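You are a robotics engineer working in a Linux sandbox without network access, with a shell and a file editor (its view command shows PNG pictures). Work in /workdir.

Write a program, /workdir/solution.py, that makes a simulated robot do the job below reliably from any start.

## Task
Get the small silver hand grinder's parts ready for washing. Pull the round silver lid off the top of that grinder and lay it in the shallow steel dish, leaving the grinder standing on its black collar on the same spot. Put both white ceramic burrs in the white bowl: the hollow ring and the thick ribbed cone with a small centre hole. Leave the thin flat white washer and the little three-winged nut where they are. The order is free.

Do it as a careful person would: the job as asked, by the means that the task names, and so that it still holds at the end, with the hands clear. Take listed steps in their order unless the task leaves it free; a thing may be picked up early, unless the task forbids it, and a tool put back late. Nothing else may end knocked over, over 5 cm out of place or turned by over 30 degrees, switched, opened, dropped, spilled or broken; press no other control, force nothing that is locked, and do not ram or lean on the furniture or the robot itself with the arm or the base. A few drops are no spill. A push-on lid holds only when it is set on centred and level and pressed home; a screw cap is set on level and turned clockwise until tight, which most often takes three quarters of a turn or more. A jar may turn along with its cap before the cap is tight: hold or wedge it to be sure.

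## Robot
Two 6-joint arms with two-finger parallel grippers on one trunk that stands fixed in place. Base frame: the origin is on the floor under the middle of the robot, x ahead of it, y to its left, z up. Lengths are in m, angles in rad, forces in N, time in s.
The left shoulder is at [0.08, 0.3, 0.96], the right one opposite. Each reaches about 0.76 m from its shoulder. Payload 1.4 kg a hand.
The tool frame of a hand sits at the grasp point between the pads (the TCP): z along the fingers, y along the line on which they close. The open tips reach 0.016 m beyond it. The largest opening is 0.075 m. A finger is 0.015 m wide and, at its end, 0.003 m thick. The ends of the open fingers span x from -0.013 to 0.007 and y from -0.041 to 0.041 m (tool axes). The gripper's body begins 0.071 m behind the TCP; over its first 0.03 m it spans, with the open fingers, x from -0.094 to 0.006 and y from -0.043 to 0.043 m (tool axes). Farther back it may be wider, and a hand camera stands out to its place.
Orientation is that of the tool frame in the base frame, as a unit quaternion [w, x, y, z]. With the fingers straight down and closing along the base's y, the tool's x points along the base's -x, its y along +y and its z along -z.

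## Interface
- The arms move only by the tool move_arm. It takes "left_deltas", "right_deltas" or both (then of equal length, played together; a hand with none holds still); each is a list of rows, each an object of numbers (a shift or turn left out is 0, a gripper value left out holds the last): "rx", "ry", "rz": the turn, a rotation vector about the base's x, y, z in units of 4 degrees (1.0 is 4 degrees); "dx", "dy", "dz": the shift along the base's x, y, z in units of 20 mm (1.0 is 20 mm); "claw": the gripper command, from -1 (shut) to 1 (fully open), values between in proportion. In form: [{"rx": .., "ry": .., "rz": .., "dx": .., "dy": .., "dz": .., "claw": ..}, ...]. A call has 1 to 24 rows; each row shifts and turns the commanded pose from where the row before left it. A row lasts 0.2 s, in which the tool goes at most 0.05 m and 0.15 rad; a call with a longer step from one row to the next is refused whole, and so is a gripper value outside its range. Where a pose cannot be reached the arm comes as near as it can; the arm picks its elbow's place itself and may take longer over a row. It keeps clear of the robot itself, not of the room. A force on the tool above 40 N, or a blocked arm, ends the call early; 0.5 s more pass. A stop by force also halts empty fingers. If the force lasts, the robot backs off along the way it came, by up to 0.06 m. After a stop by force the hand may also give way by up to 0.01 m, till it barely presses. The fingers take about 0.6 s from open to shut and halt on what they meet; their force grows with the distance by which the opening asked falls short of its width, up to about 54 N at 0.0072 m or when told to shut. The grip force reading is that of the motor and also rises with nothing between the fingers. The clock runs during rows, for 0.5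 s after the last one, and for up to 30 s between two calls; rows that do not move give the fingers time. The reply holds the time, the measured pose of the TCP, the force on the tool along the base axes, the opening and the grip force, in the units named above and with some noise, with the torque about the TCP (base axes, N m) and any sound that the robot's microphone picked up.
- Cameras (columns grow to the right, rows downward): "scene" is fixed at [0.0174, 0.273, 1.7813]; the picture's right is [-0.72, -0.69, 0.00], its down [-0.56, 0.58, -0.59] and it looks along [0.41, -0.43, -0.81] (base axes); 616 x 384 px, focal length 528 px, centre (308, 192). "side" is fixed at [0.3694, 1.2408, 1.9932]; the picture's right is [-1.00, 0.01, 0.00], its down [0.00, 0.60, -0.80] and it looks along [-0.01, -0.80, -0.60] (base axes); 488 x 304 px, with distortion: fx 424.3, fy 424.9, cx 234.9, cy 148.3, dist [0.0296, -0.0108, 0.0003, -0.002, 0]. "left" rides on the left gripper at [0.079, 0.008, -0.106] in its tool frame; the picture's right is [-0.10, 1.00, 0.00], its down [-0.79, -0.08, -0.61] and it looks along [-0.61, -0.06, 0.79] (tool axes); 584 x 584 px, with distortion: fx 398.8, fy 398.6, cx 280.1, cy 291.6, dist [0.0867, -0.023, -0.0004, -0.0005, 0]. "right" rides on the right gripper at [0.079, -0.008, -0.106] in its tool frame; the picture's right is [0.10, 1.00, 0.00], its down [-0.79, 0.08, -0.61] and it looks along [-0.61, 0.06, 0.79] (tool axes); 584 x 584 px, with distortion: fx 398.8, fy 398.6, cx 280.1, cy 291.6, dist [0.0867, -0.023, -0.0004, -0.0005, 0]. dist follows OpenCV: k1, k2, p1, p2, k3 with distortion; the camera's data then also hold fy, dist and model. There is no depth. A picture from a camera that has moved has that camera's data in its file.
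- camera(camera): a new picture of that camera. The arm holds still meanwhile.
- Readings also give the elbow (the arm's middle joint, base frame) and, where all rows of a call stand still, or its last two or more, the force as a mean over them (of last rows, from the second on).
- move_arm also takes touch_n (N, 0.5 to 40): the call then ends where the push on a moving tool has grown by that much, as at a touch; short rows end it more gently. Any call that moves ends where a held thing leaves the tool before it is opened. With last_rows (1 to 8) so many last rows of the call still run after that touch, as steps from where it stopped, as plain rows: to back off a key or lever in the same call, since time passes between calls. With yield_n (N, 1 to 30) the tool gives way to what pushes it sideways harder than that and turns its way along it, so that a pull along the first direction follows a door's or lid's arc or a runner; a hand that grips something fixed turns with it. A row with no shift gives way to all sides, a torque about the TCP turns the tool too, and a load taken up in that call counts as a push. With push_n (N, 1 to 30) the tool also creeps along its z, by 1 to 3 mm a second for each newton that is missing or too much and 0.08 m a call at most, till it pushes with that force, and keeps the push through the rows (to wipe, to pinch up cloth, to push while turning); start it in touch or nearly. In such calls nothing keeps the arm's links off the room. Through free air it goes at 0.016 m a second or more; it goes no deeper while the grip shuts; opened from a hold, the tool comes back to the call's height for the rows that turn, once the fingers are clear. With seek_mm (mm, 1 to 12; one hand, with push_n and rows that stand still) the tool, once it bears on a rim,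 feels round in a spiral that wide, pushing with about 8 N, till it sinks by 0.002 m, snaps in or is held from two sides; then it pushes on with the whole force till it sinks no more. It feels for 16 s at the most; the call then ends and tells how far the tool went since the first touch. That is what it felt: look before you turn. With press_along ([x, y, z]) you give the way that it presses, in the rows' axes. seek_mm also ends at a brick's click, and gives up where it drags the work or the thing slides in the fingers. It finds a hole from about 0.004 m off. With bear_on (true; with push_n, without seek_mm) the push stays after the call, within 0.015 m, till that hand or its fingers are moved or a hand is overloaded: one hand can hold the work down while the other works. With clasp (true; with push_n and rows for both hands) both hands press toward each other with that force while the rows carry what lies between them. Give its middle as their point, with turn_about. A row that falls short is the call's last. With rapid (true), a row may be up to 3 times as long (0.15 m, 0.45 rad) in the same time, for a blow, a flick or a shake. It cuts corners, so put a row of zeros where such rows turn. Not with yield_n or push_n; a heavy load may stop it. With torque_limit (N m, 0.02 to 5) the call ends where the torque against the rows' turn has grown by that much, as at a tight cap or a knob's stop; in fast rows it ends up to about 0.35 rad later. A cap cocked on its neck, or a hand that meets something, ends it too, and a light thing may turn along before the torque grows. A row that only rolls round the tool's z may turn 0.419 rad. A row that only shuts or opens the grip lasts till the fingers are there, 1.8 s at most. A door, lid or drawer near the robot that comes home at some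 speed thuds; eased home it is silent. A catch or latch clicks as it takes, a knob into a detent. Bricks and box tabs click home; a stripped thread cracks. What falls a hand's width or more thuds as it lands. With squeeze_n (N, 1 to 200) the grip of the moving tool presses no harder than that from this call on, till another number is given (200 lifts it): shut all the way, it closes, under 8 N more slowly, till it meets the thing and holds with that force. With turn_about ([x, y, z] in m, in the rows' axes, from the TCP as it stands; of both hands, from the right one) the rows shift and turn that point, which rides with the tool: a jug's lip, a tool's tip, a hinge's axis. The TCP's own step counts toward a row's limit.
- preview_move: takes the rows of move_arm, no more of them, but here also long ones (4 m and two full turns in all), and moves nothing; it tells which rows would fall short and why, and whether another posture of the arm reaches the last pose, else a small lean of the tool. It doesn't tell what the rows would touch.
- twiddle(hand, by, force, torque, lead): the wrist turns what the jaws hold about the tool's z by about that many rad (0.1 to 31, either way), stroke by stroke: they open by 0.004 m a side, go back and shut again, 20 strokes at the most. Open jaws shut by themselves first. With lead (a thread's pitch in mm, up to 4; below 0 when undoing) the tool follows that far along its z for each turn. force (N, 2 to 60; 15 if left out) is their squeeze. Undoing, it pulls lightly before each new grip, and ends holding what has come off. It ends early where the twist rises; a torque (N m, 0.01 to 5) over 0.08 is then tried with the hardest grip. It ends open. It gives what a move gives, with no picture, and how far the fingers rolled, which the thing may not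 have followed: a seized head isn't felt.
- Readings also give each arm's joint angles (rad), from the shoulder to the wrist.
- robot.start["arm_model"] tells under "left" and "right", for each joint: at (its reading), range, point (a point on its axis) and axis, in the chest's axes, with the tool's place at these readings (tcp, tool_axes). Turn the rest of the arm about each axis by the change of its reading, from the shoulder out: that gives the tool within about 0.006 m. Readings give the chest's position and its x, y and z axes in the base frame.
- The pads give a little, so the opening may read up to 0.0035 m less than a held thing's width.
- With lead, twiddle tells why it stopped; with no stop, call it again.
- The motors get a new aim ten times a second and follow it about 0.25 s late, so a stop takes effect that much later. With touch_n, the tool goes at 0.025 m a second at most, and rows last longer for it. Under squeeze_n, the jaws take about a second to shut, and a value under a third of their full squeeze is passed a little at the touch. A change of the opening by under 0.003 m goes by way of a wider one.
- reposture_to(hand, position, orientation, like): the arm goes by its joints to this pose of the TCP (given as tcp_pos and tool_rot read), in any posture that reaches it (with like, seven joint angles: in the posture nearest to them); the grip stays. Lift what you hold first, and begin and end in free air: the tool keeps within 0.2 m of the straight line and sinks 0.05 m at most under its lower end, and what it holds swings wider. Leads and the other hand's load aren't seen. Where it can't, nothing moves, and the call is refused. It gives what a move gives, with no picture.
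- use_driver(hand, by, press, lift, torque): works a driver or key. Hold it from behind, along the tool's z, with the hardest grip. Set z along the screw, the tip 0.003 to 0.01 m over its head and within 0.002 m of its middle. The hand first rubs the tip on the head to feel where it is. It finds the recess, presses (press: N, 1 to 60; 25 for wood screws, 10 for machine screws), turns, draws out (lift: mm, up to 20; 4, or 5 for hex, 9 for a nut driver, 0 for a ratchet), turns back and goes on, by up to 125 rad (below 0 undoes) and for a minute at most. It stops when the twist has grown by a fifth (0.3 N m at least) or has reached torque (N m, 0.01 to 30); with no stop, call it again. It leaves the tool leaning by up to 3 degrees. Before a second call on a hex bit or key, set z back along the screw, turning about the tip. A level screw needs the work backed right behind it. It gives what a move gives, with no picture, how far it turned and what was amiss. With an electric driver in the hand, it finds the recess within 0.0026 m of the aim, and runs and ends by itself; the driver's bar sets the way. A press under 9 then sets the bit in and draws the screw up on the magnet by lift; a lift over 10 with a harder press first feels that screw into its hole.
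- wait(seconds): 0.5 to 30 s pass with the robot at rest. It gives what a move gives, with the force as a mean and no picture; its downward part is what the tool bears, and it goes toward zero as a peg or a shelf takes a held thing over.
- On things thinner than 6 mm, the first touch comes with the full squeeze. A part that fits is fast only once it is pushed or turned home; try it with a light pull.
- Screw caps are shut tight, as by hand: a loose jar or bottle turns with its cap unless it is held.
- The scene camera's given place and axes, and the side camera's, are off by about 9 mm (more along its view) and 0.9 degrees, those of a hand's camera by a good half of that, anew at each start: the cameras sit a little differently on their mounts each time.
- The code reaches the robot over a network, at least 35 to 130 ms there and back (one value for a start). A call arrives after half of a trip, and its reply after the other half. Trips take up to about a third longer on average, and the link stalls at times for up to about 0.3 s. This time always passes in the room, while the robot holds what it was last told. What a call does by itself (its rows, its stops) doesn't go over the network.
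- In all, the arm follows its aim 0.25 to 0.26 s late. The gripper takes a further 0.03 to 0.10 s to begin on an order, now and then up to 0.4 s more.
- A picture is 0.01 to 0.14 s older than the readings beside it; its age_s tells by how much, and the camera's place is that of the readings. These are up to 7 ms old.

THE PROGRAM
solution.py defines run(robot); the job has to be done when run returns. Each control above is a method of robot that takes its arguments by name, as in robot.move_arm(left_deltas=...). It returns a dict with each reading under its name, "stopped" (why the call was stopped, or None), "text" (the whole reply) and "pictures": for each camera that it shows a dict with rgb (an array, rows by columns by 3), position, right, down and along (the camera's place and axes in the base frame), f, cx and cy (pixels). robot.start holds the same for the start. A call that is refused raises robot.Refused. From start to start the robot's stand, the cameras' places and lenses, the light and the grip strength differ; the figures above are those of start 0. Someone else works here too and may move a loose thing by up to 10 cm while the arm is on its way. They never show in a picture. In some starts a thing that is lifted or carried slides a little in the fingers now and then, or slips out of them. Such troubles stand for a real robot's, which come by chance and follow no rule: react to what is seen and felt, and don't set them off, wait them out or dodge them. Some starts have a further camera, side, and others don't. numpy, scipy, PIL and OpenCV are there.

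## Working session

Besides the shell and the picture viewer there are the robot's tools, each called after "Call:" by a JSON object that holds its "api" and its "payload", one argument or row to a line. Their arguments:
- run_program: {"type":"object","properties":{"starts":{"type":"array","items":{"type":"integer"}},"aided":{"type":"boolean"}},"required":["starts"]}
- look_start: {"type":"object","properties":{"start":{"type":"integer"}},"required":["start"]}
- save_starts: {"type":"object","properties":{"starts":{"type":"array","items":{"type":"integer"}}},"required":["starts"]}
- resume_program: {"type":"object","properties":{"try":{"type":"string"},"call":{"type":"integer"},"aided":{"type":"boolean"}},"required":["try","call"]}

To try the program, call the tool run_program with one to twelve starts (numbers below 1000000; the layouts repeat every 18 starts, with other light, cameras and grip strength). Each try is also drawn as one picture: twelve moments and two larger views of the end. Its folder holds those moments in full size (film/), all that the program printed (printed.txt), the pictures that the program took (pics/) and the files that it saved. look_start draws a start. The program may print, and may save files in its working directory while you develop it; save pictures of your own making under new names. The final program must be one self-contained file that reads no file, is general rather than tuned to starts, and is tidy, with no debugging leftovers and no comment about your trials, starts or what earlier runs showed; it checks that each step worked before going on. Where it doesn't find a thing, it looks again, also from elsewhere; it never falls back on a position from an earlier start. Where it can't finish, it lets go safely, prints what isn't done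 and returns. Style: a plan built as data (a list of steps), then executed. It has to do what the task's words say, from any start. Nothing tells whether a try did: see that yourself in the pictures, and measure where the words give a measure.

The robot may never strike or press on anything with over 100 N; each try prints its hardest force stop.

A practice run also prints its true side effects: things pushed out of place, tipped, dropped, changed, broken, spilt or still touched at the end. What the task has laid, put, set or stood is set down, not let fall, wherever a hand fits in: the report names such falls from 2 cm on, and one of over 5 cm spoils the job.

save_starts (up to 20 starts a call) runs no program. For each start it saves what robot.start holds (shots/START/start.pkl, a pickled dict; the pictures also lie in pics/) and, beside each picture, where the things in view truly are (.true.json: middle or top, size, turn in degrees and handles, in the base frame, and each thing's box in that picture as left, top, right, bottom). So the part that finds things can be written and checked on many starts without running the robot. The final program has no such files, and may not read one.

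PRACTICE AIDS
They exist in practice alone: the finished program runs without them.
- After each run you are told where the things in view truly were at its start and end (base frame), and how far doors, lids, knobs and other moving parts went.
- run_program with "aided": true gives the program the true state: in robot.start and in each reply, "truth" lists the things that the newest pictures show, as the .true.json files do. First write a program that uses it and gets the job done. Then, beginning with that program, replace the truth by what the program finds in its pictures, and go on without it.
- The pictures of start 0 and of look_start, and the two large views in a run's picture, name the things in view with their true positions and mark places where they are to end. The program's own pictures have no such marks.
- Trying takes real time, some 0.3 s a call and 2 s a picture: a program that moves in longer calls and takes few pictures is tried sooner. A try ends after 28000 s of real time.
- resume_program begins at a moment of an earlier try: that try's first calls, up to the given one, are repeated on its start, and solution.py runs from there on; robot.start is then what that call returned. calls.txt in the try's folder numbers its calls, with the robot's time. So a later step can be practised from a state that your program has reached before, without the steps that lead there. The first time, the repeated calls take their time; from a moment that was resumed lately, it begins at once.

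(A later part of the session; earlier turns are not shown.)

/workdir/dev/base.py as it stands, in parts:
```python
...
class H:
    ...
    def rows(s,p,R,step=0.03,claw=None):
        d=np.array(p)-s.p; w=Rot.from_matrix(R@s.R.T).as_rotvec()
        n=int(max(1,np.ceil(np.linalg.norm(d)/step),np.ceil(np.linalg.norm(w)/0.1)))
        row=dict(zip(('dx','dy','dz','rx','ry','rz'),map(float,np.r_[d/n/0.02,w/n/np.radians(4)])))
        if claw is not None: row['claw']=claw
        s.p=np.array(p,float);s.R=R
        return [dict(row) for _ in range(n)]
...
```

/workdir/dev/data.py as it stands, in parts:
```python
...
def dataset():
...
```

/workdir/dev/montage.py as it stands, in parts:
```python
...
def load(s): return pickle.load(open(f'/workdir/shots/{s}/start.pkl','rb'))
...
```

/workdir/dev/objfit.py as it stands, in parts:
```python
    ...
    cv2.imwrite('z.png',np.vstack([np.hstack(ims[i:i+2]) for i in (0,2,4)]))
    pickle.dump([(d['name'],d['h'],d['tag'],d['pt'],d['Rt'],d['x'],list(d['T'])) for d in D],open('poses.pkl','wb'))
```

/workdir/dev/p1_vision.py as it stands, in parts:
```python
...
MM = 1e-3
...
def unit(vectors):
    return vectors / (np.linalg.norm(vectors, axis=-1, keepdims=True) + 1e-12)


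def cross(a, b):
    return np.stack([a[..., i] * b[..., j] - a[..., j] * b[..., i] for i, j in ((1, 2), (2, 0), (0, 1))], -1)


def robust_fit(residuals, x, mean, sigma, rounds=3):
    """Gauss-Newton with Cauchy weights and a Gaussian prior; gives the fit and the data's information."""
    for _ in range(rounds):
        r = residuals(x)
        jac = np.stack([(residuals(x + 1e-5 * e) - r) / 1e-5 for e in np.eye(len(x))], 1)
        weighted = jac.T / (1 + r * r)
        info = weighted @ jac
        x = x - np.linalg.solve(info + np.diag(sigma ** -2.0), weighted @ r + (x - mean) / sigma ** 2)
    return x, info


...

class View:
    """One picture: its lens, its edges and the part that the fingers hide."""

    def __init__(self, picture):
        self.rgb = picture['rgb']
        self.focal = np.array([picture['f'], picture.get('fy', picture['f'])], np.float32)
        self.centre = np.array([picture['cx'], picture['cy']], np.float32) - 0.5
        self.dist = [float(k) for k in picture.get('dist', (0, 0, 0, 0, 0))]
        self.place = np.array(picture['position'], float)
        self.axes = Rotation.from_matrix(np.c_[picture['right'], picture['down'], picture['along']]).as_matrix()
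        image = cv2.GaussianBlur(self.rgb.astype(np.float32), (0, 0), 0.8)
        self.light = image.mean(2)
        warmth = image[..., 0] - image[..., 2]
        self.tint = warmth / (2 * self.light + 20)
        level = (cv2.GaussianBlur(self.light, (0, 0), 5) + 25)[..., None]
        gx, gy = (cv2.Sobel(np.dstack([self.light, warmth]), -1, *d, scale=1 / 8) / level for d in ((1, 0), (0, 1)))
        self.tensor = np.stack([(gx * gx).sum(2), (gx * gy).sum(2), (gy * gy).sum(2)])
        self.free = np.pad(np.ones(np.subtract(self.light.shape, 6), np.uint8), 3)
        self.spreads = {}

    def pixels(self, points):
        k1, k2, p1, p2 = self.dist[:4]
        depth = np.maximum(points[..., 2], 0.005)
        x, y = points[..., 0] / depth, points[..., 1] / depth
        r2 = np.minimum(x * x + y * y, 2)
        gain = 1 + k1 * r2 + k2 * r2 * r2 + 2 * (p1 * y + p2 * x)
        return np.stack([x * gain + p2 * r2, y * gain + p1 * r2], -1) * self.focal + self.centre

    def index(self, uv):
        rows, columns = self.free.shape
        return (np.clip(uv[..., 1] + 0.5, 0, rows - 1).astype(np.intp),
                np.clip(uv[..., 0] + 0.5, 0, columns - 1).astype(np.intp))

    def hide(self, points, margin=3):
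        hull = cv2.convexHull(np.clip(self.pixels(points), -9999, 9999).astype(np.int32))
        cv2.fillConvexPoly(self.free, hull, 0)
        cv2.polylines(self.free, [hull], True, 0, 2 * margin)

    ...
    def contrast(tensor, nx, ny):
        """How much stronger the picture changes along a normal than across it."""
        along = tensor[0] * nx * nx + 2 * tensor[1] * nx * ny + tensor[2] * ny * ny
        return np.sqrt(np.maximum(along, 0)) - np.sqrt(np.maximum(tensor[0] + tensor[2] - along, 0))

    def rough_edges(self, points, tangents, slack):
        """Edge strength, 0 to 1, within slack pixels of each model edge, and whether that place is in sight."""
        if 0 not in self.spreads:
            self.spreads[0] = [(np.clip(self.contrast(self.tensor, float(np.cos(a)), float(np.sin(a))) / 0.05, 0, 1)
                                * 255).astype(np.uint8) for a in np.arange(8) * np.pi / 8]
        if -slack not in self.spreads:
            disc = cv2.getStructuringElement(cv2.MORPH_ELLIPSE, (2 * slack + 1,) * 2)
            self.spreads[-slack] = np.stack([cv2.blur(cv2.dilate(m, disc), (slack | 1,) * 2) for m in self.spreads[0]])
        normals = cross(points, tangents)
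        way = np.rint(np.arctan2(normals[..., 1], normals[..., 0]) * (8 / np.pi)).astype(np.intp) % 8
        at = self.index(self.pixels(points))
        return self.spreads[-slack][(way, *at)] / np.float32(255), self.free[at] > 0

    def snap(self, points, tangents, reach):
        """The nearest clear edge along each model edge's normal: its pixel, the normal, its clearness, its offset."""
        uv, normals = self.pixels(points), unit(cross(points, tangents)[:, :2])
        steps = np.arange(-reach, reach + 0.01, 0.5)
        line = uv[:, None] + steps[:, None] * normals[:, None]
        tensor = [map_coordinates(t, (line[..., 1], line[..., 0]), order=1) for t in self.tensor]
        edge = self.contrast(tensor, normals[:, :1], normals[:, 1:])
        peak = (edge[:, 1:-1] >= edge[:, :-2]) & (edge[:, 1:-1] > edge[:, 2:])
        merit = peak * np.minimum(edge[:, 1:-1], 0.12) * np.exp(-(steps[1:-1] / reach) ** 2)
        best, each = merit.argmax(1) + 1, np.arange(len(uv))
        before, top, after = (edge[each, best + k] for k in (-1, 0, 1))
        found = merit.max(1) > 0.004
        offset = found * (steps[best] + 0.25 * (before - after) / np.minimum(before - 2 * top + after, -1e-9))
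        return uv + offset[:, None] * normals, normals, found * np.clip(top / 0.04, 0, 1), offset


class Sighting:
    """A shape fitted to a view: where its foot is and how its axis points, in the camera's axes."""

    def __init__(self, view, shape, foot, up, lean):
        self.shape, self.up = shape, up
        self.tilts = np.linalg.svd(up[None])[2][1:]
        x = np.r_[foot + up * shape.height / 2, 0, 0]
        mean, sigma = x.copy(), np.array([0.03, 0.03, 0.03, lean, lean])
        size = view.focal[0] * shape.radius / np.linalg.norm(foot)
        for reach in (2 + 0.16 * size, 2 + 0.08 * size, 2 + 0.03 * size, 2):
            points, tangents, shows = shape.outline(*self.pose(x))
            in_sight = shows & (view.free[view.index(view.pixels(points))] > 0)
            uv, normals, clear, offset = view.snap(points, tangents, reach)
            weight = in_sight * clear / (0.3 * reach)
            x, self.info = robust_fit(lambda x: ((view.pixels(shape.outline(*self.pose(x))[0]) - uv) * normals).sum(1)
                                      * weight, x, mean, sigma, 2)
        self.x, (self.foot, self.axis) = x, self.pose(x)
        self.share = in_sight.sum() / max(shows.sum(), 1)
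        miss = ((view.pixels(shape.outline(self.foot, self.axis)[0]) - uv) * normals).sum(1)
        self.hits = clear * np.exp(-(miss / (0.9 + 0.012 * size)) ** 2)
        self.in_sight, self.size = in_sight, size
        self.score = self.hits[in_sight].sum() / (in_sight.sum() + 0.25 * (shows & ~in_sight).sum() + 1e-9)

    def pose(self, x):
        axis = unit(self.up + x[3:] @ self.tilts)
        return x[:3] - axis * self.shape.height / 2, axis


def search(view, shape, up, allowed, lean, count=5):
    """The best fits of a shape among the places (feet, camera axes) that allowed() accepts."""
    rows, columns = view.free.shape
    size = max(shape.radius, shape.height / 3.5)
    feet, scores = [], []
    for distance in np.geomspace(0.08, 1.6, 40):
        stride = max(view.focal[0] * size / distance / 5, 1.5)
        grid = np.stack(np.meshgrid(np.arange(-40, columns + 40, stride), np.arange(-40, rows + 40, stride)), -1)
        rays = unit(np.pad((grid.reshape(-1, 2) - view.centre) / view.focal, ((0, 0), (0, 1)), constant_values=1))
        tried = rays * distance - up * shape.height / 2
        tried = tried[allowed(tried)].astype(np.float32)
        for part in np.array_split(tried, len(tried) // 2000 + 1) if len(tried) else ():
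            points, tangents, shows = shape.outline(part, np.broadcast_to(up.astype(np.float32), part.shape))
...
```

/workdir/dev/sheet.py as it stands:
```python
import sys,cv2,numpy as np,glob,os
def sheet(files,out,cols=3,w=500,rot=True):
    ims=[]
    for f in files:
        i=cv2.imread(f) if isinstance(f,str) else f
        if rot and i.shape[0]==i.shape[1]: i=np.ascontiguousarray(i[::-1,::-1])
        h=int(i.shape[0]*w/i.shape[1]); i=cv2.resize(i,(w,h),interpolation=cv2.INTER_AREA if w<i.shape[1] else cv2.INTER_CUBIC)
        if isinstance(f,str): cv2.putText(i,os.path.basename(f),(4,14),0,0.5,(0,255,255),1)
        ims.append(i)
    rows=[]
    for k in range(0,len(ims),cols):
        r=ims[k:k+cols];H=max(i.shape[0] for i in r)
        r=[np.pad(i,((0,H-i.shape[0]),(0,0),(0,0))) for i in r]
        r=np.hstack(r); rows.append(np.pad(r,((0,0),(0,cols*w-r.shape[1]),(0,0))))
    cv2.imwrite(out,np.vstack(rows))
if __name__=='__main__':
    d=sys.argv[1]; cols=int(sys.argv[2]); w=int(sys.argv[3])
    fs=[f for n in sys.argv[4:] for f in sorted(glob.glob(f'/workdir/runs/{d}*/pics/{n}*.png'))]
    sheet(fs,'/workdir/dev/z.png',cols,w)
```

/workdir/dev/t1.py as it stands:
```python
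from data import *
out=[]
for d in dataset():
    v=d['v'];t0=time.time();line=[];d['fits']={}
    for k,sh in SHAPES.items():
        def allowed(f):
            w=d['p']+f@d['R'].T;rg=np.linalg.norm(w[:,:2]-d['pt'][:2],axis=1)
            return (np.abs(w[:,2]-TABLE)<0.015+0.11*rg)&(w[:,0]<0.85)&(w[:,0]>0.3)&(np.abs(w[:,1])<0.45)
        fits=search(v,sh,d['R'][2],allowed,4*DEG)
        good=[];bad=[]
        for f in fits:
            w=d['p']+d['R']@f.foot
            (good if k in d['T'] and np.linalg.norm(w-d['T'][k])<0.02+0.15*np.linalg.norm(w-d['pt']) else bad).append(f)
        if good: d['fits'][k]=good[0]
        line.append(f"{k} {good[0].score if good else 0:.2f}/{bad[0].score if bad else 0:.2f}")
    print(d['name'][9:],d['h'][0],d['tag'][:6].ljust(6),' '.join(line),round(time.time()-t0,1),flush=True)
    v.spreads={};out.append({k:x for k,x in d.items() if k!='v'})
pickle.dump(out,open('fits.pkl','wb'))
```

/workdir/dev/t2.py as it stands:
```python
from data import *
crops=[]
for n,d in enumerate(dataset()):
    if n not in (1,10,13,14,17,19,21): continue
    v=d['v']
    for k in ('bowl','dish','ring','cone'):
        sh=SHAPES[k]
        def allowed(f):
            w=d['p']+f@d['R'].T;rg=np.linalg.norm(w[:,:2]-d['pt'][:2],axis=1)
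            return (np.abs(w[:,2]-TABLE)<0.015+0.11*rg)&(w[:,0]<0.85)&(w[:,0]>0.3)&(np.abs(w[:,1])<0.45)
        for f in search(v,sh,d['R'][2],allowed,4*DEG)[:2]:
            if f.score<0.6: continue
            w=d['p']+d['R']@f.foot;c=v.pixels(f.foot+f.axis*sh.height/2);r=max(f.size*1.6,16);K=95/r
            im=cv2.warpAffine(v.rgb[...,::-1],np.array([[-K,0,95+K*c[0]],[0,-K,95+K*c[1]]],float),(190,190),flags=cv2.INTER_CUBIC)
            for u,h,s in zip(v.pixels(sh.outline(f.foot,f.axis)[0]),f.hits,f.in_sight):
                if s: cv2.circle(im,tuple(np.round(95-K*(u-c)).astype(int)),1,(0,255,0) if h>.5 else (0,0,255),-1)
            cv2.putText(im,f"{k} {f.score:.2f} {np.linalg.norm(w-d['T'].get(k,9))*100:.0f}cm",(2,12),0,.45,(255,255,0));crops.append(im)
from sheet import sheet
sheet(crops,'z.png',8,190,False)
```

View /workdir/dev/z.png

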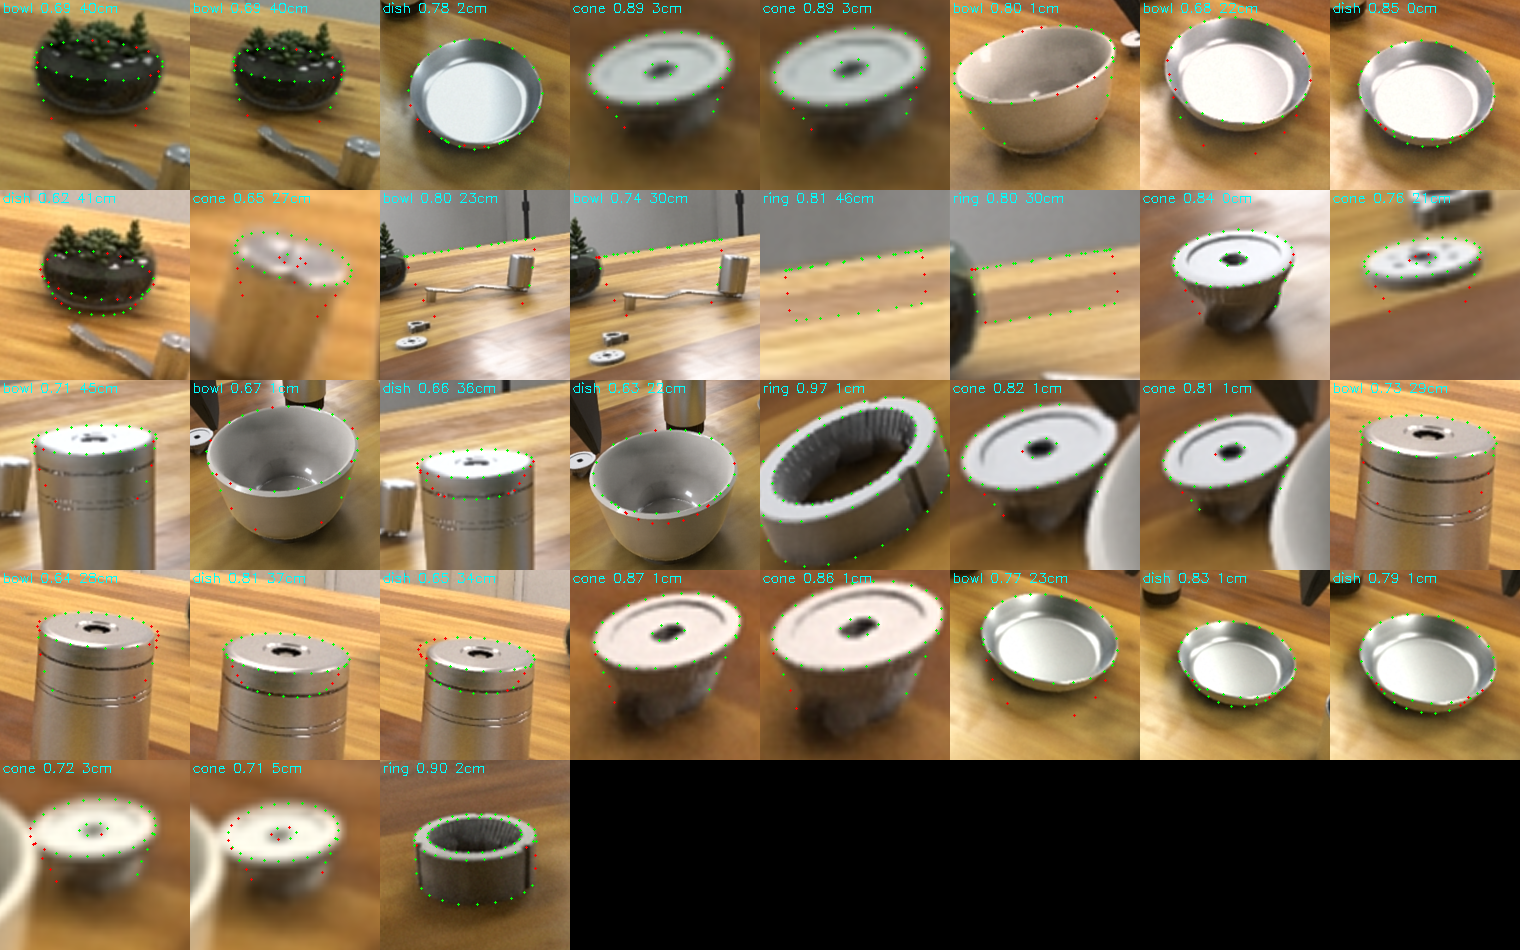

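```bash
cd /workdir/dev; python3 - <<'E'
s=open('p1_vision.py').read()
a=s.index('def robust_fit');b=s.index('class View')
s=s[:a]+'''def robust_fit(residuals, x, mean, sigma, rounds):
    """Gauss-Newton with Cauchy weights and a Gaussian prior; residuals() takes a batch of parameter rows.
    Gives the fit and the information that the data hold about it."""
    for _ in range(rounds):
        batch = residuals(x + 1e-6 * np.eye(len(x) + 1, len(x), -1))
        r, slopes = batch[0], (batch[1:] - batch[0]) / 1e-6
        weighted = slopes / (1 + r * r)
        info = weighted @ slopes.T
        x = x - np.linalg.solve(info + np.diag(sigma ** -2.0), weighted @ r + (x - mean) / sigma ** 2)
    return x, info


class Shape:
    """A round thing. All is given as (radius, height) in mm: its side profile, the circles that show from above,
    those that show on its side, a spot that is pale and a spot that is clearly darker than that one."""

    def __init__(self, profile, tops, bands, pale, dark=None, rough=0.0):
        self.profile = np.array(profile) * MM
        self.radius, self.height = self.profile.max(0)
        self.spots = np.array([pale, dark] if dark else [pale]) * MM
        r, z = self.profile.T

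        def slope(height):
            return (np.interp(height + MM, z, r) - np.interp(height - MM, z, r)) / (2 * MM)

        parts = []
        for radius, height in np.reshape(tops, (-1, 2)) * MM:
            on_wall = radius > np.interp(height, z, r) - 1.5 * MM
            ways = np.linspace(0, 2 * np.pi, 28 if radius > 0.008 else 8, endpoint=False)
            parts.append([(radius, height, 0, way, 0, 1, on_wall, 0) for way in ways])
        for radius, height in np.reshape(bands, (-1, 2)) * MM:
            parts.append([(radius, height, slope(height), way, 0, 0, 1, 0) for way in np.linspace(-1.15, 1.15, 10)])
        heights = np.linspace(0.25, 0.85, int(np.clip(5 * self.height / self.radius, 4, 14))) * self.height
        for side in (-1, 1):
            parts.append([(np.interp(h, z, r), h, slope(h), 0, side, 0, 1, rough * MM) for h in heights])
        self.samples = np.vstack(parts).astype(np.float32).T
        self.part = np.repeat(np.eye(len(parts), dtype=np.float32), [len(part) for part in parts], 0)

    @staticmethod
    def frame(foot, axis):
        """The camera's height over the foot, its distance from the axis, and the level ways to and across it."""
        rise = -(foot * axis).sum(-1, keepdims=True)
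        level = -foot - rise * axis
        away = np.linalg.norm(level, axis=-1, keepdims=True) + 1e-6
        return rise, away, level / away, cross(axis, level / away)

    def outline(self, foot, axis):
        """Edge points, their tangents and whether they show, for things at foot (camera axes)."""
        r, z, slope, way, side, on_top, on_wall, _ = self.samples
        rise, away, ahead, across = self.frame(foot, axis)
        ahead, across, axis = ahead[..., None, :], across[..., None, :], axis[..., None, :]
        limit = (r + slope * (rise - z)) / away
        cos = np.where(side != 0, np.clip(limit, -1, 1), np.cos(way))
        sin = np.where(side != 0, side * np.sqrt(1 - cos * cos), np.sin(way))
        radial = cos[..., None] * ahead + sin[..., None] * across
        points = foot[..., None, :] + r[:, None] * radial + z[:, None] * axis
        tangents = np.where(side[:, None] != 0, axis + slope[:, None] * radial,
                            cos[..., None] * across - sin[..., None] * ahead)
        from_above = (on_top > 0) & (rise - z > np.where(on_wall > 0, 0, 0.2) * away)
        shows = np.where(side != 0, np.abs(limit) < 0.95, from_above | ((on_wall > 0) & (cos > limit + 0.05)))
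        return points, tangents, shows

    def solid(self, foot, axis):
        """Points all over the thing's side."""
        ahead, across = self.frame(foot, axis)[2:]
        ways = np.linspace(0, 2 * np.pi, 24, endpoint=False)[:, None]
        return np.vstack([foot + r * (np.cos(ways) * ahead + np.sin(ways) * across) + z * axis for r, z in self.profile])

    def merit(self, hits, shows, in_sight):
        """Geometric mean over the outline's parts, so that every part has to be there."""
        count = shows @ self.part
        hidden = 0.25 * (shows & ~in_sight)
        found = (hits * (shows & in_sight) + 0.35 * hidden) @ self.part / (((shows & in_sight) + hidden) @ self.part + 1e-6)
        weight = np.sqrt(count)
        return np.exp((weight * np.log(found + 0.2)).sum(-1) / (weight.sum(-1) + 1e-6)) - 0.2


SHAPES = {
    'bowl': Shape([(22, 0), (33, 11), (39, 21), (43.3, 34), (46, 47), (47.8, 58.5)], [(47.8, 58)], [], (0, 57)),
    'grinder': Shape([(20, 0), (23.4, 17), (23.4, 106.6)], [(23, 106.1), (5.8, 105.7)],
                     [(19.5, 0), (23.5, 16.9), (23.3, 99.1)], (14, 106.6), (21.5, 9)),
    'dish': Shape([(36, 0), (50, 22.5)], [(50, 22.4)], [(36, 0.3)], (0, 20)),
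    'cup': Shape([(23.4, 0), (23.4, 52)], [(23.4, 52)], [(23.1, 0.9)], (0, 52)),
    'ring': Shape([(19, 0), (19, 14.5)], [(18.9, 14.3), (14.6, 14.6)], [(18.9, 0)], (16.8, 14.5), (0, 14.5)),
    'cone': Shape([(8, 0), (10.5, 7), (13.8, 14), (13.8, 16)], [(13.8, 15.3), (3.1, 14.7)], [], (8, 15.5), (10, 7), 1.0),
    'washer': Shape([(12.5, 0), (12.5, 3.4)], [(12, 3), (4, 3.1)], [(12.5, 0.4)], (8, 3.4)),
}


'''+s[b:]
s=s.replace("self.tint = warmth / (2 * self.light + 20)","self.pale = ((warmth < 0.5 * self.light + 5) & (self.light > 30)).astype(np.uint8)")
a=s.index('class Sighting')
s=s[:a]+'''class Sighting:
    """A shape fitted to a view: where its foot is and how its axis points, in the camera's axes."""

    def __init__(self, view, shape, foot, up, lean):
        self.view, self.shape, self.up = view, shape, up
        self.tilts = np.linalg.svd(up[None])[2][1:]
        x = np.r_[foot + up * shape.height / 2, 0, 0]
        mean, sigma = x.copy(), np.array([0.03, 0.03, 0.03, lean, lean])
        scale = view.focal[0] / np.linalg.norm(x[:3])
        self.size, rough = scale * shape.radius, scale * shape.samples[-1]

        def misses(x):
            return ((view.pixels(shape.outline(*self.pose(x))[0]) - uv) * normals).sum(-1)

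        for reach in 2 + self.size * np.array([0.16, 0.08, 0.03, 0.01]):
            points, tangents, self.shows = shape.outline(*self.pose(x))
            self.at = view.index(view.pixels(points))
            uv, normals, clear = view.snap(points, tangents, reach + rough)
            weight = self.in_sight() * clear / (0.3 * reach + rough)
            x, self.info = robust_fit(lambda x: misses(x) * weight, x, mean, sigma, 2)
        self.x, (self.foot, self.axis) = x, self.pose(x)
        self.hits = clear * np.exp(-(misses(x) / (0.8 + 0.012 * self.size + 1.5 * rough)) ** 2)
        spots = self.foot + shape.spots @ [shape.frame(self.foot, self.axis)[2], self.axis]
        self.spots = view.index(view.pixels(spots))

    def pose(self, x):
        axis = unit(self.up + x[..., 3:] @ self.tilts)
        return x[..., :3] - axis * self.shape.height / 2, axis

    def in_sight(self):
        return self.shows & (self.view.free[self.at] > 0)

    def score(self):
        """0 to 1: how well the edges and the shading that are still in sight bear the fit out."""
        view, in_sight = self.view, self.in_sight()
        free, light = view.free[self.spots], view.light[self.spots]
        unshaded = len(light) > 1 and free.all() and light[1] > 0.8 * light[0]
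        share = min(in_sight.sum() / (0.55 * self.shows.sum() + 1), 1)
        return share * self.shape.merit(self.hits, self.shows, in_sight) * (0.6 if unshaded else 1)


def search(view, shape, up, allowed, lean, count=4):
    """The best fits of a shape among the places (feet, camera axes) that allowed() accepts."""
    size = max(shape.radius, shape.height / 3.5)
    maybe = np.pad(view.pale | (1 - view.free), 60, constant_values=1)
    feet, scores = [], []
    for distance in np.geomspace(0.08, 1.0, 34):
        stride = max(int(view.focal[0] * size / distance / 5 + 0.5), 2)
        spots = np.argwhere(cv2.dilate(maybe, np.ones((stride,) * 2))[::stride, ::stride])[:, ::-1] * stride - 60
        spots = distance * unit(np.c_[(spots - view.centre) / view.focal, np.ones(len(spots))])
        tried = spots - shape.spots[0, 0] * shape.frame(spots, up)[2] - shape.spots[0, 1] * up
        tried = tried[allowed(tried)].astype(np.float32)
        for part in np.array_split(tried, len(tried) // 1000 + 1) if len(tried) else ():
            points, tangents, shows = shape.outline(part, up.astype(np.float32))
            edge, free = view.rough_edges(points, tangents, int(2 ** np.clip(np.rint(np.log2(0.6 * stride)), 0, 4)))
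            feet.append(part)
            scores.append(shape.merit(edge, shows, free))
    if not feet:
        return []
    feet, scores = np.vstack(feet).astype(float), np.concatenate(scores)
    ways, distances = unit(feet), np.linalg.norm(feet, axis=1)
    fits = []
    while len(fits) < count and scores.max() > 0.36:
        best = scores.argmax()
        fits.append(Sighting(view, shape, feet[best], up, lean))
        scores[(np.linalg.norm(ways - ways[best], axis=1) * distances < 0.5 * size)
               & (np.abs(np.log(distances / distances[best])) < 0.12)] = 0
    return sorted(fits, key=lambda fit: -fit.score())
'''
a=s.index('    def snap');b=s.index('class Sighting')
s=s[:a]+'''    def snap(self, points, tangents, reach):
        """The nearest clear edge along each model edge's normal: its pixel, the normal and its clearness."""
        uv, normals = self.pixels(points), unit(cross(points, tangents)[:, :2])
        steps = np.arange(-np.max(reach), np.max(reach) + 0.01, 0.5)
        line = uv[:, None] + steps[:, None] * normals[:, None]
        tensor = [map_coordinates(t, (line[..., 1], line[..., 0]), order=1) for t in self.tensor]
        edge = self.contrast(tensor, normals[:, :1], normals[:, 1:])
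        peak = (edge[:, 1:-1] >= edge[:, :-2]) & (edge[:, 1:-1] > edge[:, 2:])
        merit = peak * np.minimum(edge[:, 1:-1], 0.12) * np.exp(-(steps[1:-1] / np.reshape(reach, (-1, 1))) ** 2)
        best, each = merit.argmax(1) + 1, np.arange(len(uv))
        before, top, after = (edge[each, best + k] for k in (-1, 0, 1))
        found = merit.max(1) > 0.004
        offset = found * (steps[best] + 0.25 * (before - after) / np.minimum(before - 2 * top + after, -1e-9))
        return uv + offset[:, None] * normals, normals, found * np.clip(top / 0.03, 0, 1)


'''+s[b:]
s=s.replace("/ 0.05, 0, 1)","/ 0.04, 0, 1)")
open('p1_vision.py','w').write(s)
for f in('t1.py','t2.py'):
    t=open(f).read().replace('.score','.score()').replace('f.in_sight','f.in_sight()').replace("v.spreads={};out","\n    for f in d['fits'].values(): f.sc=f.score();f.ins=f.in_sight();f.view=None\n    out");open(f,'w').write(t)
t=open('data.py').read().replace('f.in_sight','f.in_sight()');open('data.py','w').write(t)
E
timeout 550 python3 t1.py > t1.txt; head -27 t1.txt; grep survey t1.txt | tail -12
```

```text
0 l survey bowl 0.65/0.66 grinder 0.51/0.27 dish 0.74/0.67 cup 0.00/0.41 ring 0.87/0.47 cone 0.86/0.43 washer 0.66/0.56 5.1
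0 r survey bowl 0.70/0.63 grinder 0.61/0.17 dish 0.73/0.53 cup 0.00/0.36 ring 0.15/0.40 cone 0.88/0.35 washer 0.60/0.46 4.9
0 l ring_f bowl 0.00/0.62 grinder 0.00/0.23 dish 0.00/0.48 cup 0.00/0.45 ring 0.80/0.46 cone 0.90/0.34 washer 0.71/0.65 6.0
0 l ring   bowl 0.00/0.60 grinder 0.00/0.19 dish 0.00/0.56 cup 0.00/0.37 ring 0.81/0.29 cone 0.92/0.32 washer 0.70/0.48 7.1
0 l cone   bowl 0.00/0.42 grinder 0.00/0.27 dish 0.00/0.41 cup 0.00/0.53 ring 0.44/0.32 cone 0.88/0.63 washer 0.78/0.62 6.1
0 l bowl   bowl 0.24/0.49 grinder 0.58/0.30 dish 0.50/0.63 cup 0.58/0.61 ring 0.82/0.27 cone 0.75/0.32 washer 0.83/0.53 5.3
0 l lid    bowl 0.00/0.41 grinder 0.57/0.18 dish 0.00/0.57 cup 0.00/0.29 ring 0.00/0.42 cone 0.00/0.54 washer 0.00/0.61 5.3
0 r dish   bowl 0.00/0.59 grinder 0.00/0.16 dish 0.51/0.43 cup 0.62/0.29 ring 0.14/0.47 cone 0.90/0.28 washer 0.00/0.66 6.8
0 r lid    bowl 0.00/0.52 grinder 0.67/0.16 dish 0.00/0.56 cup 0.00/0.44 ring 0.00/0.34 cone 0.84/0.25 washer 0.40/0.66 3.6
10 l survey bowl 0.66/0.65 grinder 0.43/0.15 dish 0.28/0.47 cup 0.77/0.46 ring 0.86/0.23 cone 0.84/0.65 washer 0.00/0.55 4.4
10 r survey bowl 0.76/0.66 grinder 0.57/0.23 dish 0.70/0.53 cup 0.68/0.42 ring 0.00/0.26 cone 0.00/0.61 washer 0.00/0.54 4.6
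10 l ring_f bowl 0.00/0.51 grinder 0.29/0.18 dish 0.00/0.54 cup 0.00/0.42 ring 0.87/0.23 cone 0.89/0.72 washer 0.78/0.28 4.8
10 l ring   bowl 0.00/0.34 grinder 0.00/0.19 dish 0.00/0.37 cup 0.00/0.38 ring 0.80/0.21 cone 0.82/0.33 washer 0.74/0.47 5.2
10 l cone   bowl 0.00/0.62 grinder 0.00/0.30 dish 0.00/0.35 cup 0.00/0.50 ring 0.24/0.47 cone 0.85/0.53 washer 0.78/0.50 4.5
10 l bowl   bowl 0.70/0.53 grinder 0.47/0.17 dish 0.37/0.58 cup 0.64/0.53 ring 0.95/0.20 cone 0.88/0.27 washer 0.00/0.52 4.3
10 l lid    bowl 0.00/0.50 grinder 0.62/0.21 dish 0.00/0.50 cup 0.00/0.47 ring 0.00/0.34 cone 0.00/0.46 washer 0.00/0.44 4.0
10 r dish   bowl 0.00/0.62 grinder 0.00/0.18 dish 0.78/0.51 cup 0.92/0.27 ring 0.00/0.30 cone 0.81/0.56 washer 0.55/0.59 4.8
10 r lid    bowl 0.00/0.56 grinder 0.56/0.16 dish 0.00/0.65 cup 0.00/0.65 ring 0.00/0.43 cone 0.88/0.47 washer 0.00/0.64 2.6
11 l survey bowl 0.63/0.44 grinder 0.48/0.41 dish 0.00/0.49 cup 0.68/0.51 ring 0.82/0.21 cone 0.83/0.34 washer 0.00/0.55 4.1
11 r survey bowl 0.78/0.52 grinder 0.43/0.24 dish 0.36/0.52 cup 0.63/0.40 ring 0.22/0.34 cone 0.65/0.26 washer 0.00/0.46 4.4
11 l ring_f bowl 0.00/0.34 grinder 0.00/0.24 dish 0.00/0.46 cup 0.00/0.59 ring 0.53/0.21 cone 0.88/0.72 washer 0.65/0.37 3.5
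11 l ring   bowl 0.00/0.41 grinder 0.00/0.21 dish 0.00/0.48 cup 0.00/0.34 ring 0.53/0.24 cone 0.00/0.35 washer 0.66/0.37 3.3
11 l cone   bowl 0.00/0.61 grinder 0.41/0.37 dish 0.00/0.47 cup 0.00/0.47 ring 0.00/0.50 cone 0.84/0.52 washer 0.77/0.48 3.4
11 l bowl   bowl 0.60/0.58 grinder 0.48/0.31 dish 0.44/0.38 cup 0.00/0.33 ring 0.92/0.34 cone 0.76/0.53 washer 0.42/0.42 3.3
11 l lid    bowl 0.00/0.44 grinder 0.58/0.23 dish 0.00/0.42 cup 0.00/0.47 ring 0.00/0.23 cone 0.00/0.61 washer 0.77/0.19 3.2
11 r dish   bowl 0.00/0.42 grinder 0.00/0.30 dish 0.77/0.35 cup 0.00/0.35 ring 0.00/0.39 cone 0.87/0.49 washer 0.00/0.57 3.8
11 r lid    bowl 0.00/0.43 grinder 0.67/0.29 dish 0.00/0.61 cup 0.00/0.61 ring 0.00/0.43 cone 0.80/0.48 washer 0.00/0.53 2.6
13 l survey bowl 0.53/0.40 grinder 0.26/0.38 dish 0.00/0.48 cup 0.00/0.51 ring 0.72/0.42 cone 0.84/0.32 washer 0.00/0.56 4.7
13 r survey bowl 0.74/0.45 grinder 0.58/0.17 dish 0.77/0.56 cup 0.63/0.44 ring 0.00/0.30 cone 0.72/0.60 washer 0.00/0.45 6.6
2 l survey bowl 0.72/0.54 grinder 0.66/0.00 dish 0.57/0.51 cup 0.76/0.60 ring 0.89/0.52 cone 0.88/0.44 washer 0.00/0.61 4.4
2 r survey bowl 0.00/0.67 grinder 0.62/0.25 dish 0.79/0.43 cup 0.53/0.36 ring 0.00/0.26 cone 0.00/0.33 washer 0.00/0.57 4.7
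3 l survey bowl 0.69/0.55 grinder 0.67/0.32 dish 0.70/0.54 cup 0.00/0.42 ring 0.85/0.42 cone 0.88/0.76 washer 0.66/0.56 5.1
3 r survey bowl 0.65/0.66 grinder 0.60/0.33 dish 0.64/0.56 cup 0.00/0.44 ring 0.00/0.29 cone 0.00/0.38 washer 0.57/0.61 4.9
4 l survey bowl 0.69/0.40 grinder 0.49/0.19 dish 0.00/0.44 cup 0.70/0.37 ring 0.83/0.45 cone 0.85/0.61 washer 0.00/0.55 4.1
4 r survey bowl 0.00/0.70 grinder 0.57/0.17 dish 0.74/0.60 cup 0.66/0.42 ring 0.00/0.29 cone 0.76/0.50 washer 0.00/0.56 5.8
5 l survey bowl 0.66/0.71 grinder 0.48/0.22 dish 0.47/0.59 cup 0.74/0.41 ring 0.87/0.20 cone 0.86/0.34 washer 0.00/0.63 5.4
5 r survey bowl 0.85/0.57 grinder 0.55/0.16 dish 0.73/0.58 cup 0.67/0.44 ring 0.00/0.26 cone 0.23/0.34 washer 0.00/0.65 4.0
7 l survey bowl 0.65/0.28 grinder 0.48/0.25 dish 0.00/0.49 cup 0.00/0.52 ring 0.79/0.24 cone 0.85/0.33 washer 0.00/0.57 5.8
7 r survey bowl 0.00/0.65 grinder 0.65/0.33 dish 0.81/0.57 cup 0.67/0.44 ring 0.00/0.38 cone 0.00/0.48 washer 0.00/0.47 4.2
```

```bash
cd /workdir/dev; cat > refit.py <<'E'
from data import *
D=list(dataset());F=pickle.load(open('fits.pkl','rb'))
SIG=np.array([.01]*3+[.07]*3)
def cam(d,x):
    Rt=Rotation.from_rotvec(x[...,3:]).as_matrix()@d['Rt'];return d['pt']+x[...,:3]+Rt@d['mp'],Rt@d['mR']
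def rel(d,x,k):
    p,R=cam(d,x);return np.einsum('...i,...ij->...j',d['T'][k]-p,R),R[...,2,:]
for d,f in zip(D,F):
    g={k:s for k,s in f['fits'].items() if s.sc>0.45};x=np.zeros(6);d['ok']=len(g)>=2
    if d['ok']:
        for sc in (30,10,3,1):
            def res(x):
                r=[]
                for k,s in g.items():
                    e=rel(d,x,k)[0]-s.foot;n=unit(s.foot);rg=np.linalg.norm(s.foot);r+=[(e-0.9*(e@n)[:,None]*n)/(0.004*rg*sc)]
                return np.hstack(r)
            x,_=robust_fit(res,x,0*x,SIG,3)
    d['x']=x
D=[d for d in D if d['ok']]
def observe(d,reach):
    v=d['v'];d['o']={};free=v.free.copy()
    for k in sorted(d['T'],key=lambda k:np.linalg.norm(rel(d,d['x'],k)[0])):
        foot,ax=rel(d,d['x'],k);sh=SHAPES[k]
        if foot[2]<0.04: continue
        P,T,s=sh.outline(foot,ax);s=s&(v.free[v.index(v.pixels(P))]>0)
        if s.sum()>12:
            uv,n,c=v.snap(P,T,reach);d['o'][k]=(uv,n,c,s)
        v.hide(sh.solid(foot,ax),1)
    v.free=free
def miss(d,x,k,sh=None):
    uv,n,c,s=d['o'][k];return ((d['v'].pixels((sh or SHAPES[k]).outline(*rel(d,x,k))[0])-uv)*n).sum(-1)
for it,reach in enumerate((5,4,4,4,3,3,3,3)):
    for d in D:
        observe(d,reach)
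        if d['o']: d['x'],_=robust_fit(lambda x:np.hstack([miss(d,x,k)*d['o'][k][2]*d['o'][k][3]/0.8 for k in d['o']]),d['x'],np.zeros(6),SIG,3)
    if it<2: continue
    for k,sh in SHAPES.items():
        # each circle: dr,dz ; each wall sample pair: dr
        S=sh.samples=sh.samples.astype(float);cols=[]
        for j in range(sh.part.shape[1]-2):
            for row in(0,1): e=np.zeros_like(S);e[row]=sh.part[:,j];cols.append(e)
        i0=np.flatnonzero(sh.part[:,-2]);i1=np.flatnonzero(sh.part[:,-1])
        for a,b in zip(i0,i1): e=np.zeros_like(S);e[0,[a,b]]=1;cols.append(e)
        cols=np.array(cols);ds=[d for d in D if k in d['o']]
        def res(Z):
            out=[]
            for z in Z:
                sh.samples=S+np.tensordot(z,cols,1);out.append(np.hstack([miss(d,d['x'],k)*d['o'][k][2]*d['o'][k][3]/1.0 for d in ds]))
            return np.array(out)
        z,_=robust_fit(res,np.zeros(len(cols)),0,np.full(len(cols),3e-4),2);sh.samples=S+np.tensordot(z,cols,1)
        if it==7:
            H=np.array([d['o'][k][2]*np.exp(-(miss(d,d['x'],k)/1.2)**2)*d['o'][k][3] for d in ds]).sum(0);N=np.array([d['o'][k][3] for d in ds]).sum(0)
            print(k,len(ds))
            for j in range(sh.part.shape[1]-2):
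                m=sh.part[:,j]>0;print('   circle',np.round(sh.samples[:2,m][:,0]*1e3,2),np.round(H[m]/(N[m]+1e-9),1)[:15])
            print('   wall',np.round(sh.samples[:2,i0].T*1e3,1).tolist(),np.round((H[i0]+H[i1])/(N[i0]+N[i1]+1e-9),1))
pickle.dump([{k:x for k,x in d.items() if k not in('v','o')} for d in D],open('poses.pkl','wb'))
crops=[]
for k in ('bowl','dish','grinder','cone'):
    ds=[d for d in D if k in d['o'] and d['o'][k][3].mean()>.7];ds.sort(key=lambda d:np.linalg.norm(rel(d,d['x'],k)[0]))
    for d in ds[:15:3]:
        v=d['v'];sh=SHAPES[k];foot,ax=rel(d,d['x'],k);P=v.pixels(sh.outline(foot,ax)[0]);c=(P.min(0)+P.max(0))/2;K=250/np.ptp(P,axis=0).max()*(0.8 if k=='cone' else 1)
        im=cv2.warpAffine(v.rgb[...,::-1],np.array([[-K,0,150+K*c[0]],[0,-K,150+K*c[1]]],float),(300,300),flags=cv2.INTER_CUBIC)
        for u,h,s in zip(P,d['o'][k][2]*np.exp(-(miss(d,d['x'],k)/1.2)**2),d['o'][k][3]):
            if s: cv2.circle(im,tuple(np.round(150-K*(u-c)).astype(int)),1,(0,255,0) if h>.5 else (0,0,255),-1)
        crops.append(im)
from sheet import sheet
sheet(crops,'z.png',5,300,False)
E
time python3 refit.py
```

```text
bowl 55
   circle [48.1  58.13] [0.9 0.9 0.9 0.9 0.9 0.8 0.9 0.8 0.9 0.9 0.8 0.8 0.8 0.7 0.7]
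   wall [[36.9, 14.6], [40.9, 21.6], [41.3, 28.7], [43.3, 35.7], [44.7, 42.7], [46.0, 49.7]] [0.4 0.6 0.4 0.4 0.6 0.6]
grinder 52
   circle [ 23.17 106.01] [0.8 0.8 0.8 0.8 0.6 0.7 0.6 0.8 0.8 0.8 0.8 0.8 0.8 0.9 0.8]
   circle [  5.42 105.8 ] [0.6 0.8 0.8 0.8 0.8 0.9 0.8 0.8]
   circle [19.54 -0.08] [0.4 0.7 0.8 0.7 0.8 0.9 0.8 0.6 0.5 0.2]
   circle [23.19 15.17] [0.7 0.1 0.1 0.  0.  0.1 0.  0.  0.1 0.7]
   circle [22.92 99.11] [0.4 0.6 0.3 0.4 0.5 0.4 0.4 0.5 0.6 0.4]
   wall [[23.3, 26.7], [23.2, 31.6], [23.3, 36.5], [23.3, 41.4], [23.2, 46.3], [23.2, 51.2], [23.2, 56.2], [23.2, 61.1], [23.2, 66.0], [23.2, 70.9], [23.2, 75.9], [23.2, 80.8], [23.3, 85.7], [23.2, 90.6]] [0.8 0.8 0.8 0.8 0.7 0.7 0.8 0.8 0.8 0.8 0.8 0.8 0.8 0.9]
dish 35
   circle [50.01 22.27] [0.5 0.9 0.9 0.9 0.9 0.9 0.8 0.9 0.9 0.9 0.9 0.9 0.9 0.8 0.9]
   circle [36.41  0.73] [0.8 0.2 0.4 0.4 0.6 0.5 0.4 0.4 0.2 0.7]
   wall [[40.3, 5.6], [42.3, 10.1], [45.1, 14.6], [48.1, 19.1]] [0.5 0.4 0.5 0.7]
cup 32
   circle [23.33 51.95] [0.9 0.9 1.  0.9 0.9 0.9 0.5 0.6 0.7 0.6 0.7 0.9 0.9 1.  1. ]
   circle [22.98  0.58] [0.7 0.8 0.9 0.8 0.5 0.4 0.8 0.8 0.7 0.7]
   wall [[23.3, 13.0], [23.3, 16.1], [23.3, 19.2], [23.3, 22.4], [23.3, 25.5], [23.4, 28.6], [23.4, 31.7], [23.4, 34.8], [23.4, 38.0], [23.3, 41.1], [23.3, 44.2]] [0.6 0.7 0.7 0.7 0.8 0.8 0.9 0.8 0.8 0.8 0.8]
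ring 49
   circle [18.96 14.37] [0.9 0.9 0.7 0.8 0.6 0.7 0.8 0.9 0.9 0.9 0.9 0.9 0.9 0.8 0.9]
   circle [14.62 14.65] [0.9 0.9 0.9 0.9 0.9 0.9 0.9 0.9 0.8 0.9 0.9 0.9 0.9 0.9 0.9]
   circle [18.83 -0.47] [0.8 0.9 0.9 0.9 0.8 0.9 0.9 0.9 0.7 0.9]
   wall [[18.9, 3.6], [18.9, 6.5], [19.0, 9.4], [19.0, 12.3]] [0.7 0.8 0.7 0.8]
cone 69
   circle [14.12 15.52] [0.9 0.9 0.9 0.9 0.9 0.8 0.8 0.9 0.9 0.9 0.9 0.9 0.9 0.8 0.8]
   circle [ 2.95 14.67] [0.9 0.8 0.9 0.9 1.  0.9 0.8 0.8]
   wall [[9.9, 4.0], [10.3, 6.4], [10.7, 8.8], [12.1, 11.2], [13.3, 13.6]] [0.5 0.5 0.6 0.5 0.8]
washer 35
   circle [11.51  2.73] [0.9 1.  0.9 1.  0.9 0.9 0.9 0.8 0.8 0.9 0.9 0.9 0.8 0.8 0.8]
   circle [3.07 2.76] [0.9 0.5 0.7 0.5 0.8 0.4 0.9 0.8]
   circle [11.22 -0.28] [0.5 0.7 0.8 0.9 0.9 0.8 0.7 0.6 0.5 0.6]
   wall [[12.3, 0.9], [12.0, 1.5], [11.4, 2.2], [11.2, 2.9]] [0.9 0.9 0.9 0.9]
real	0m19.337s
user	0m19.900s
sys	0m0.672s
```

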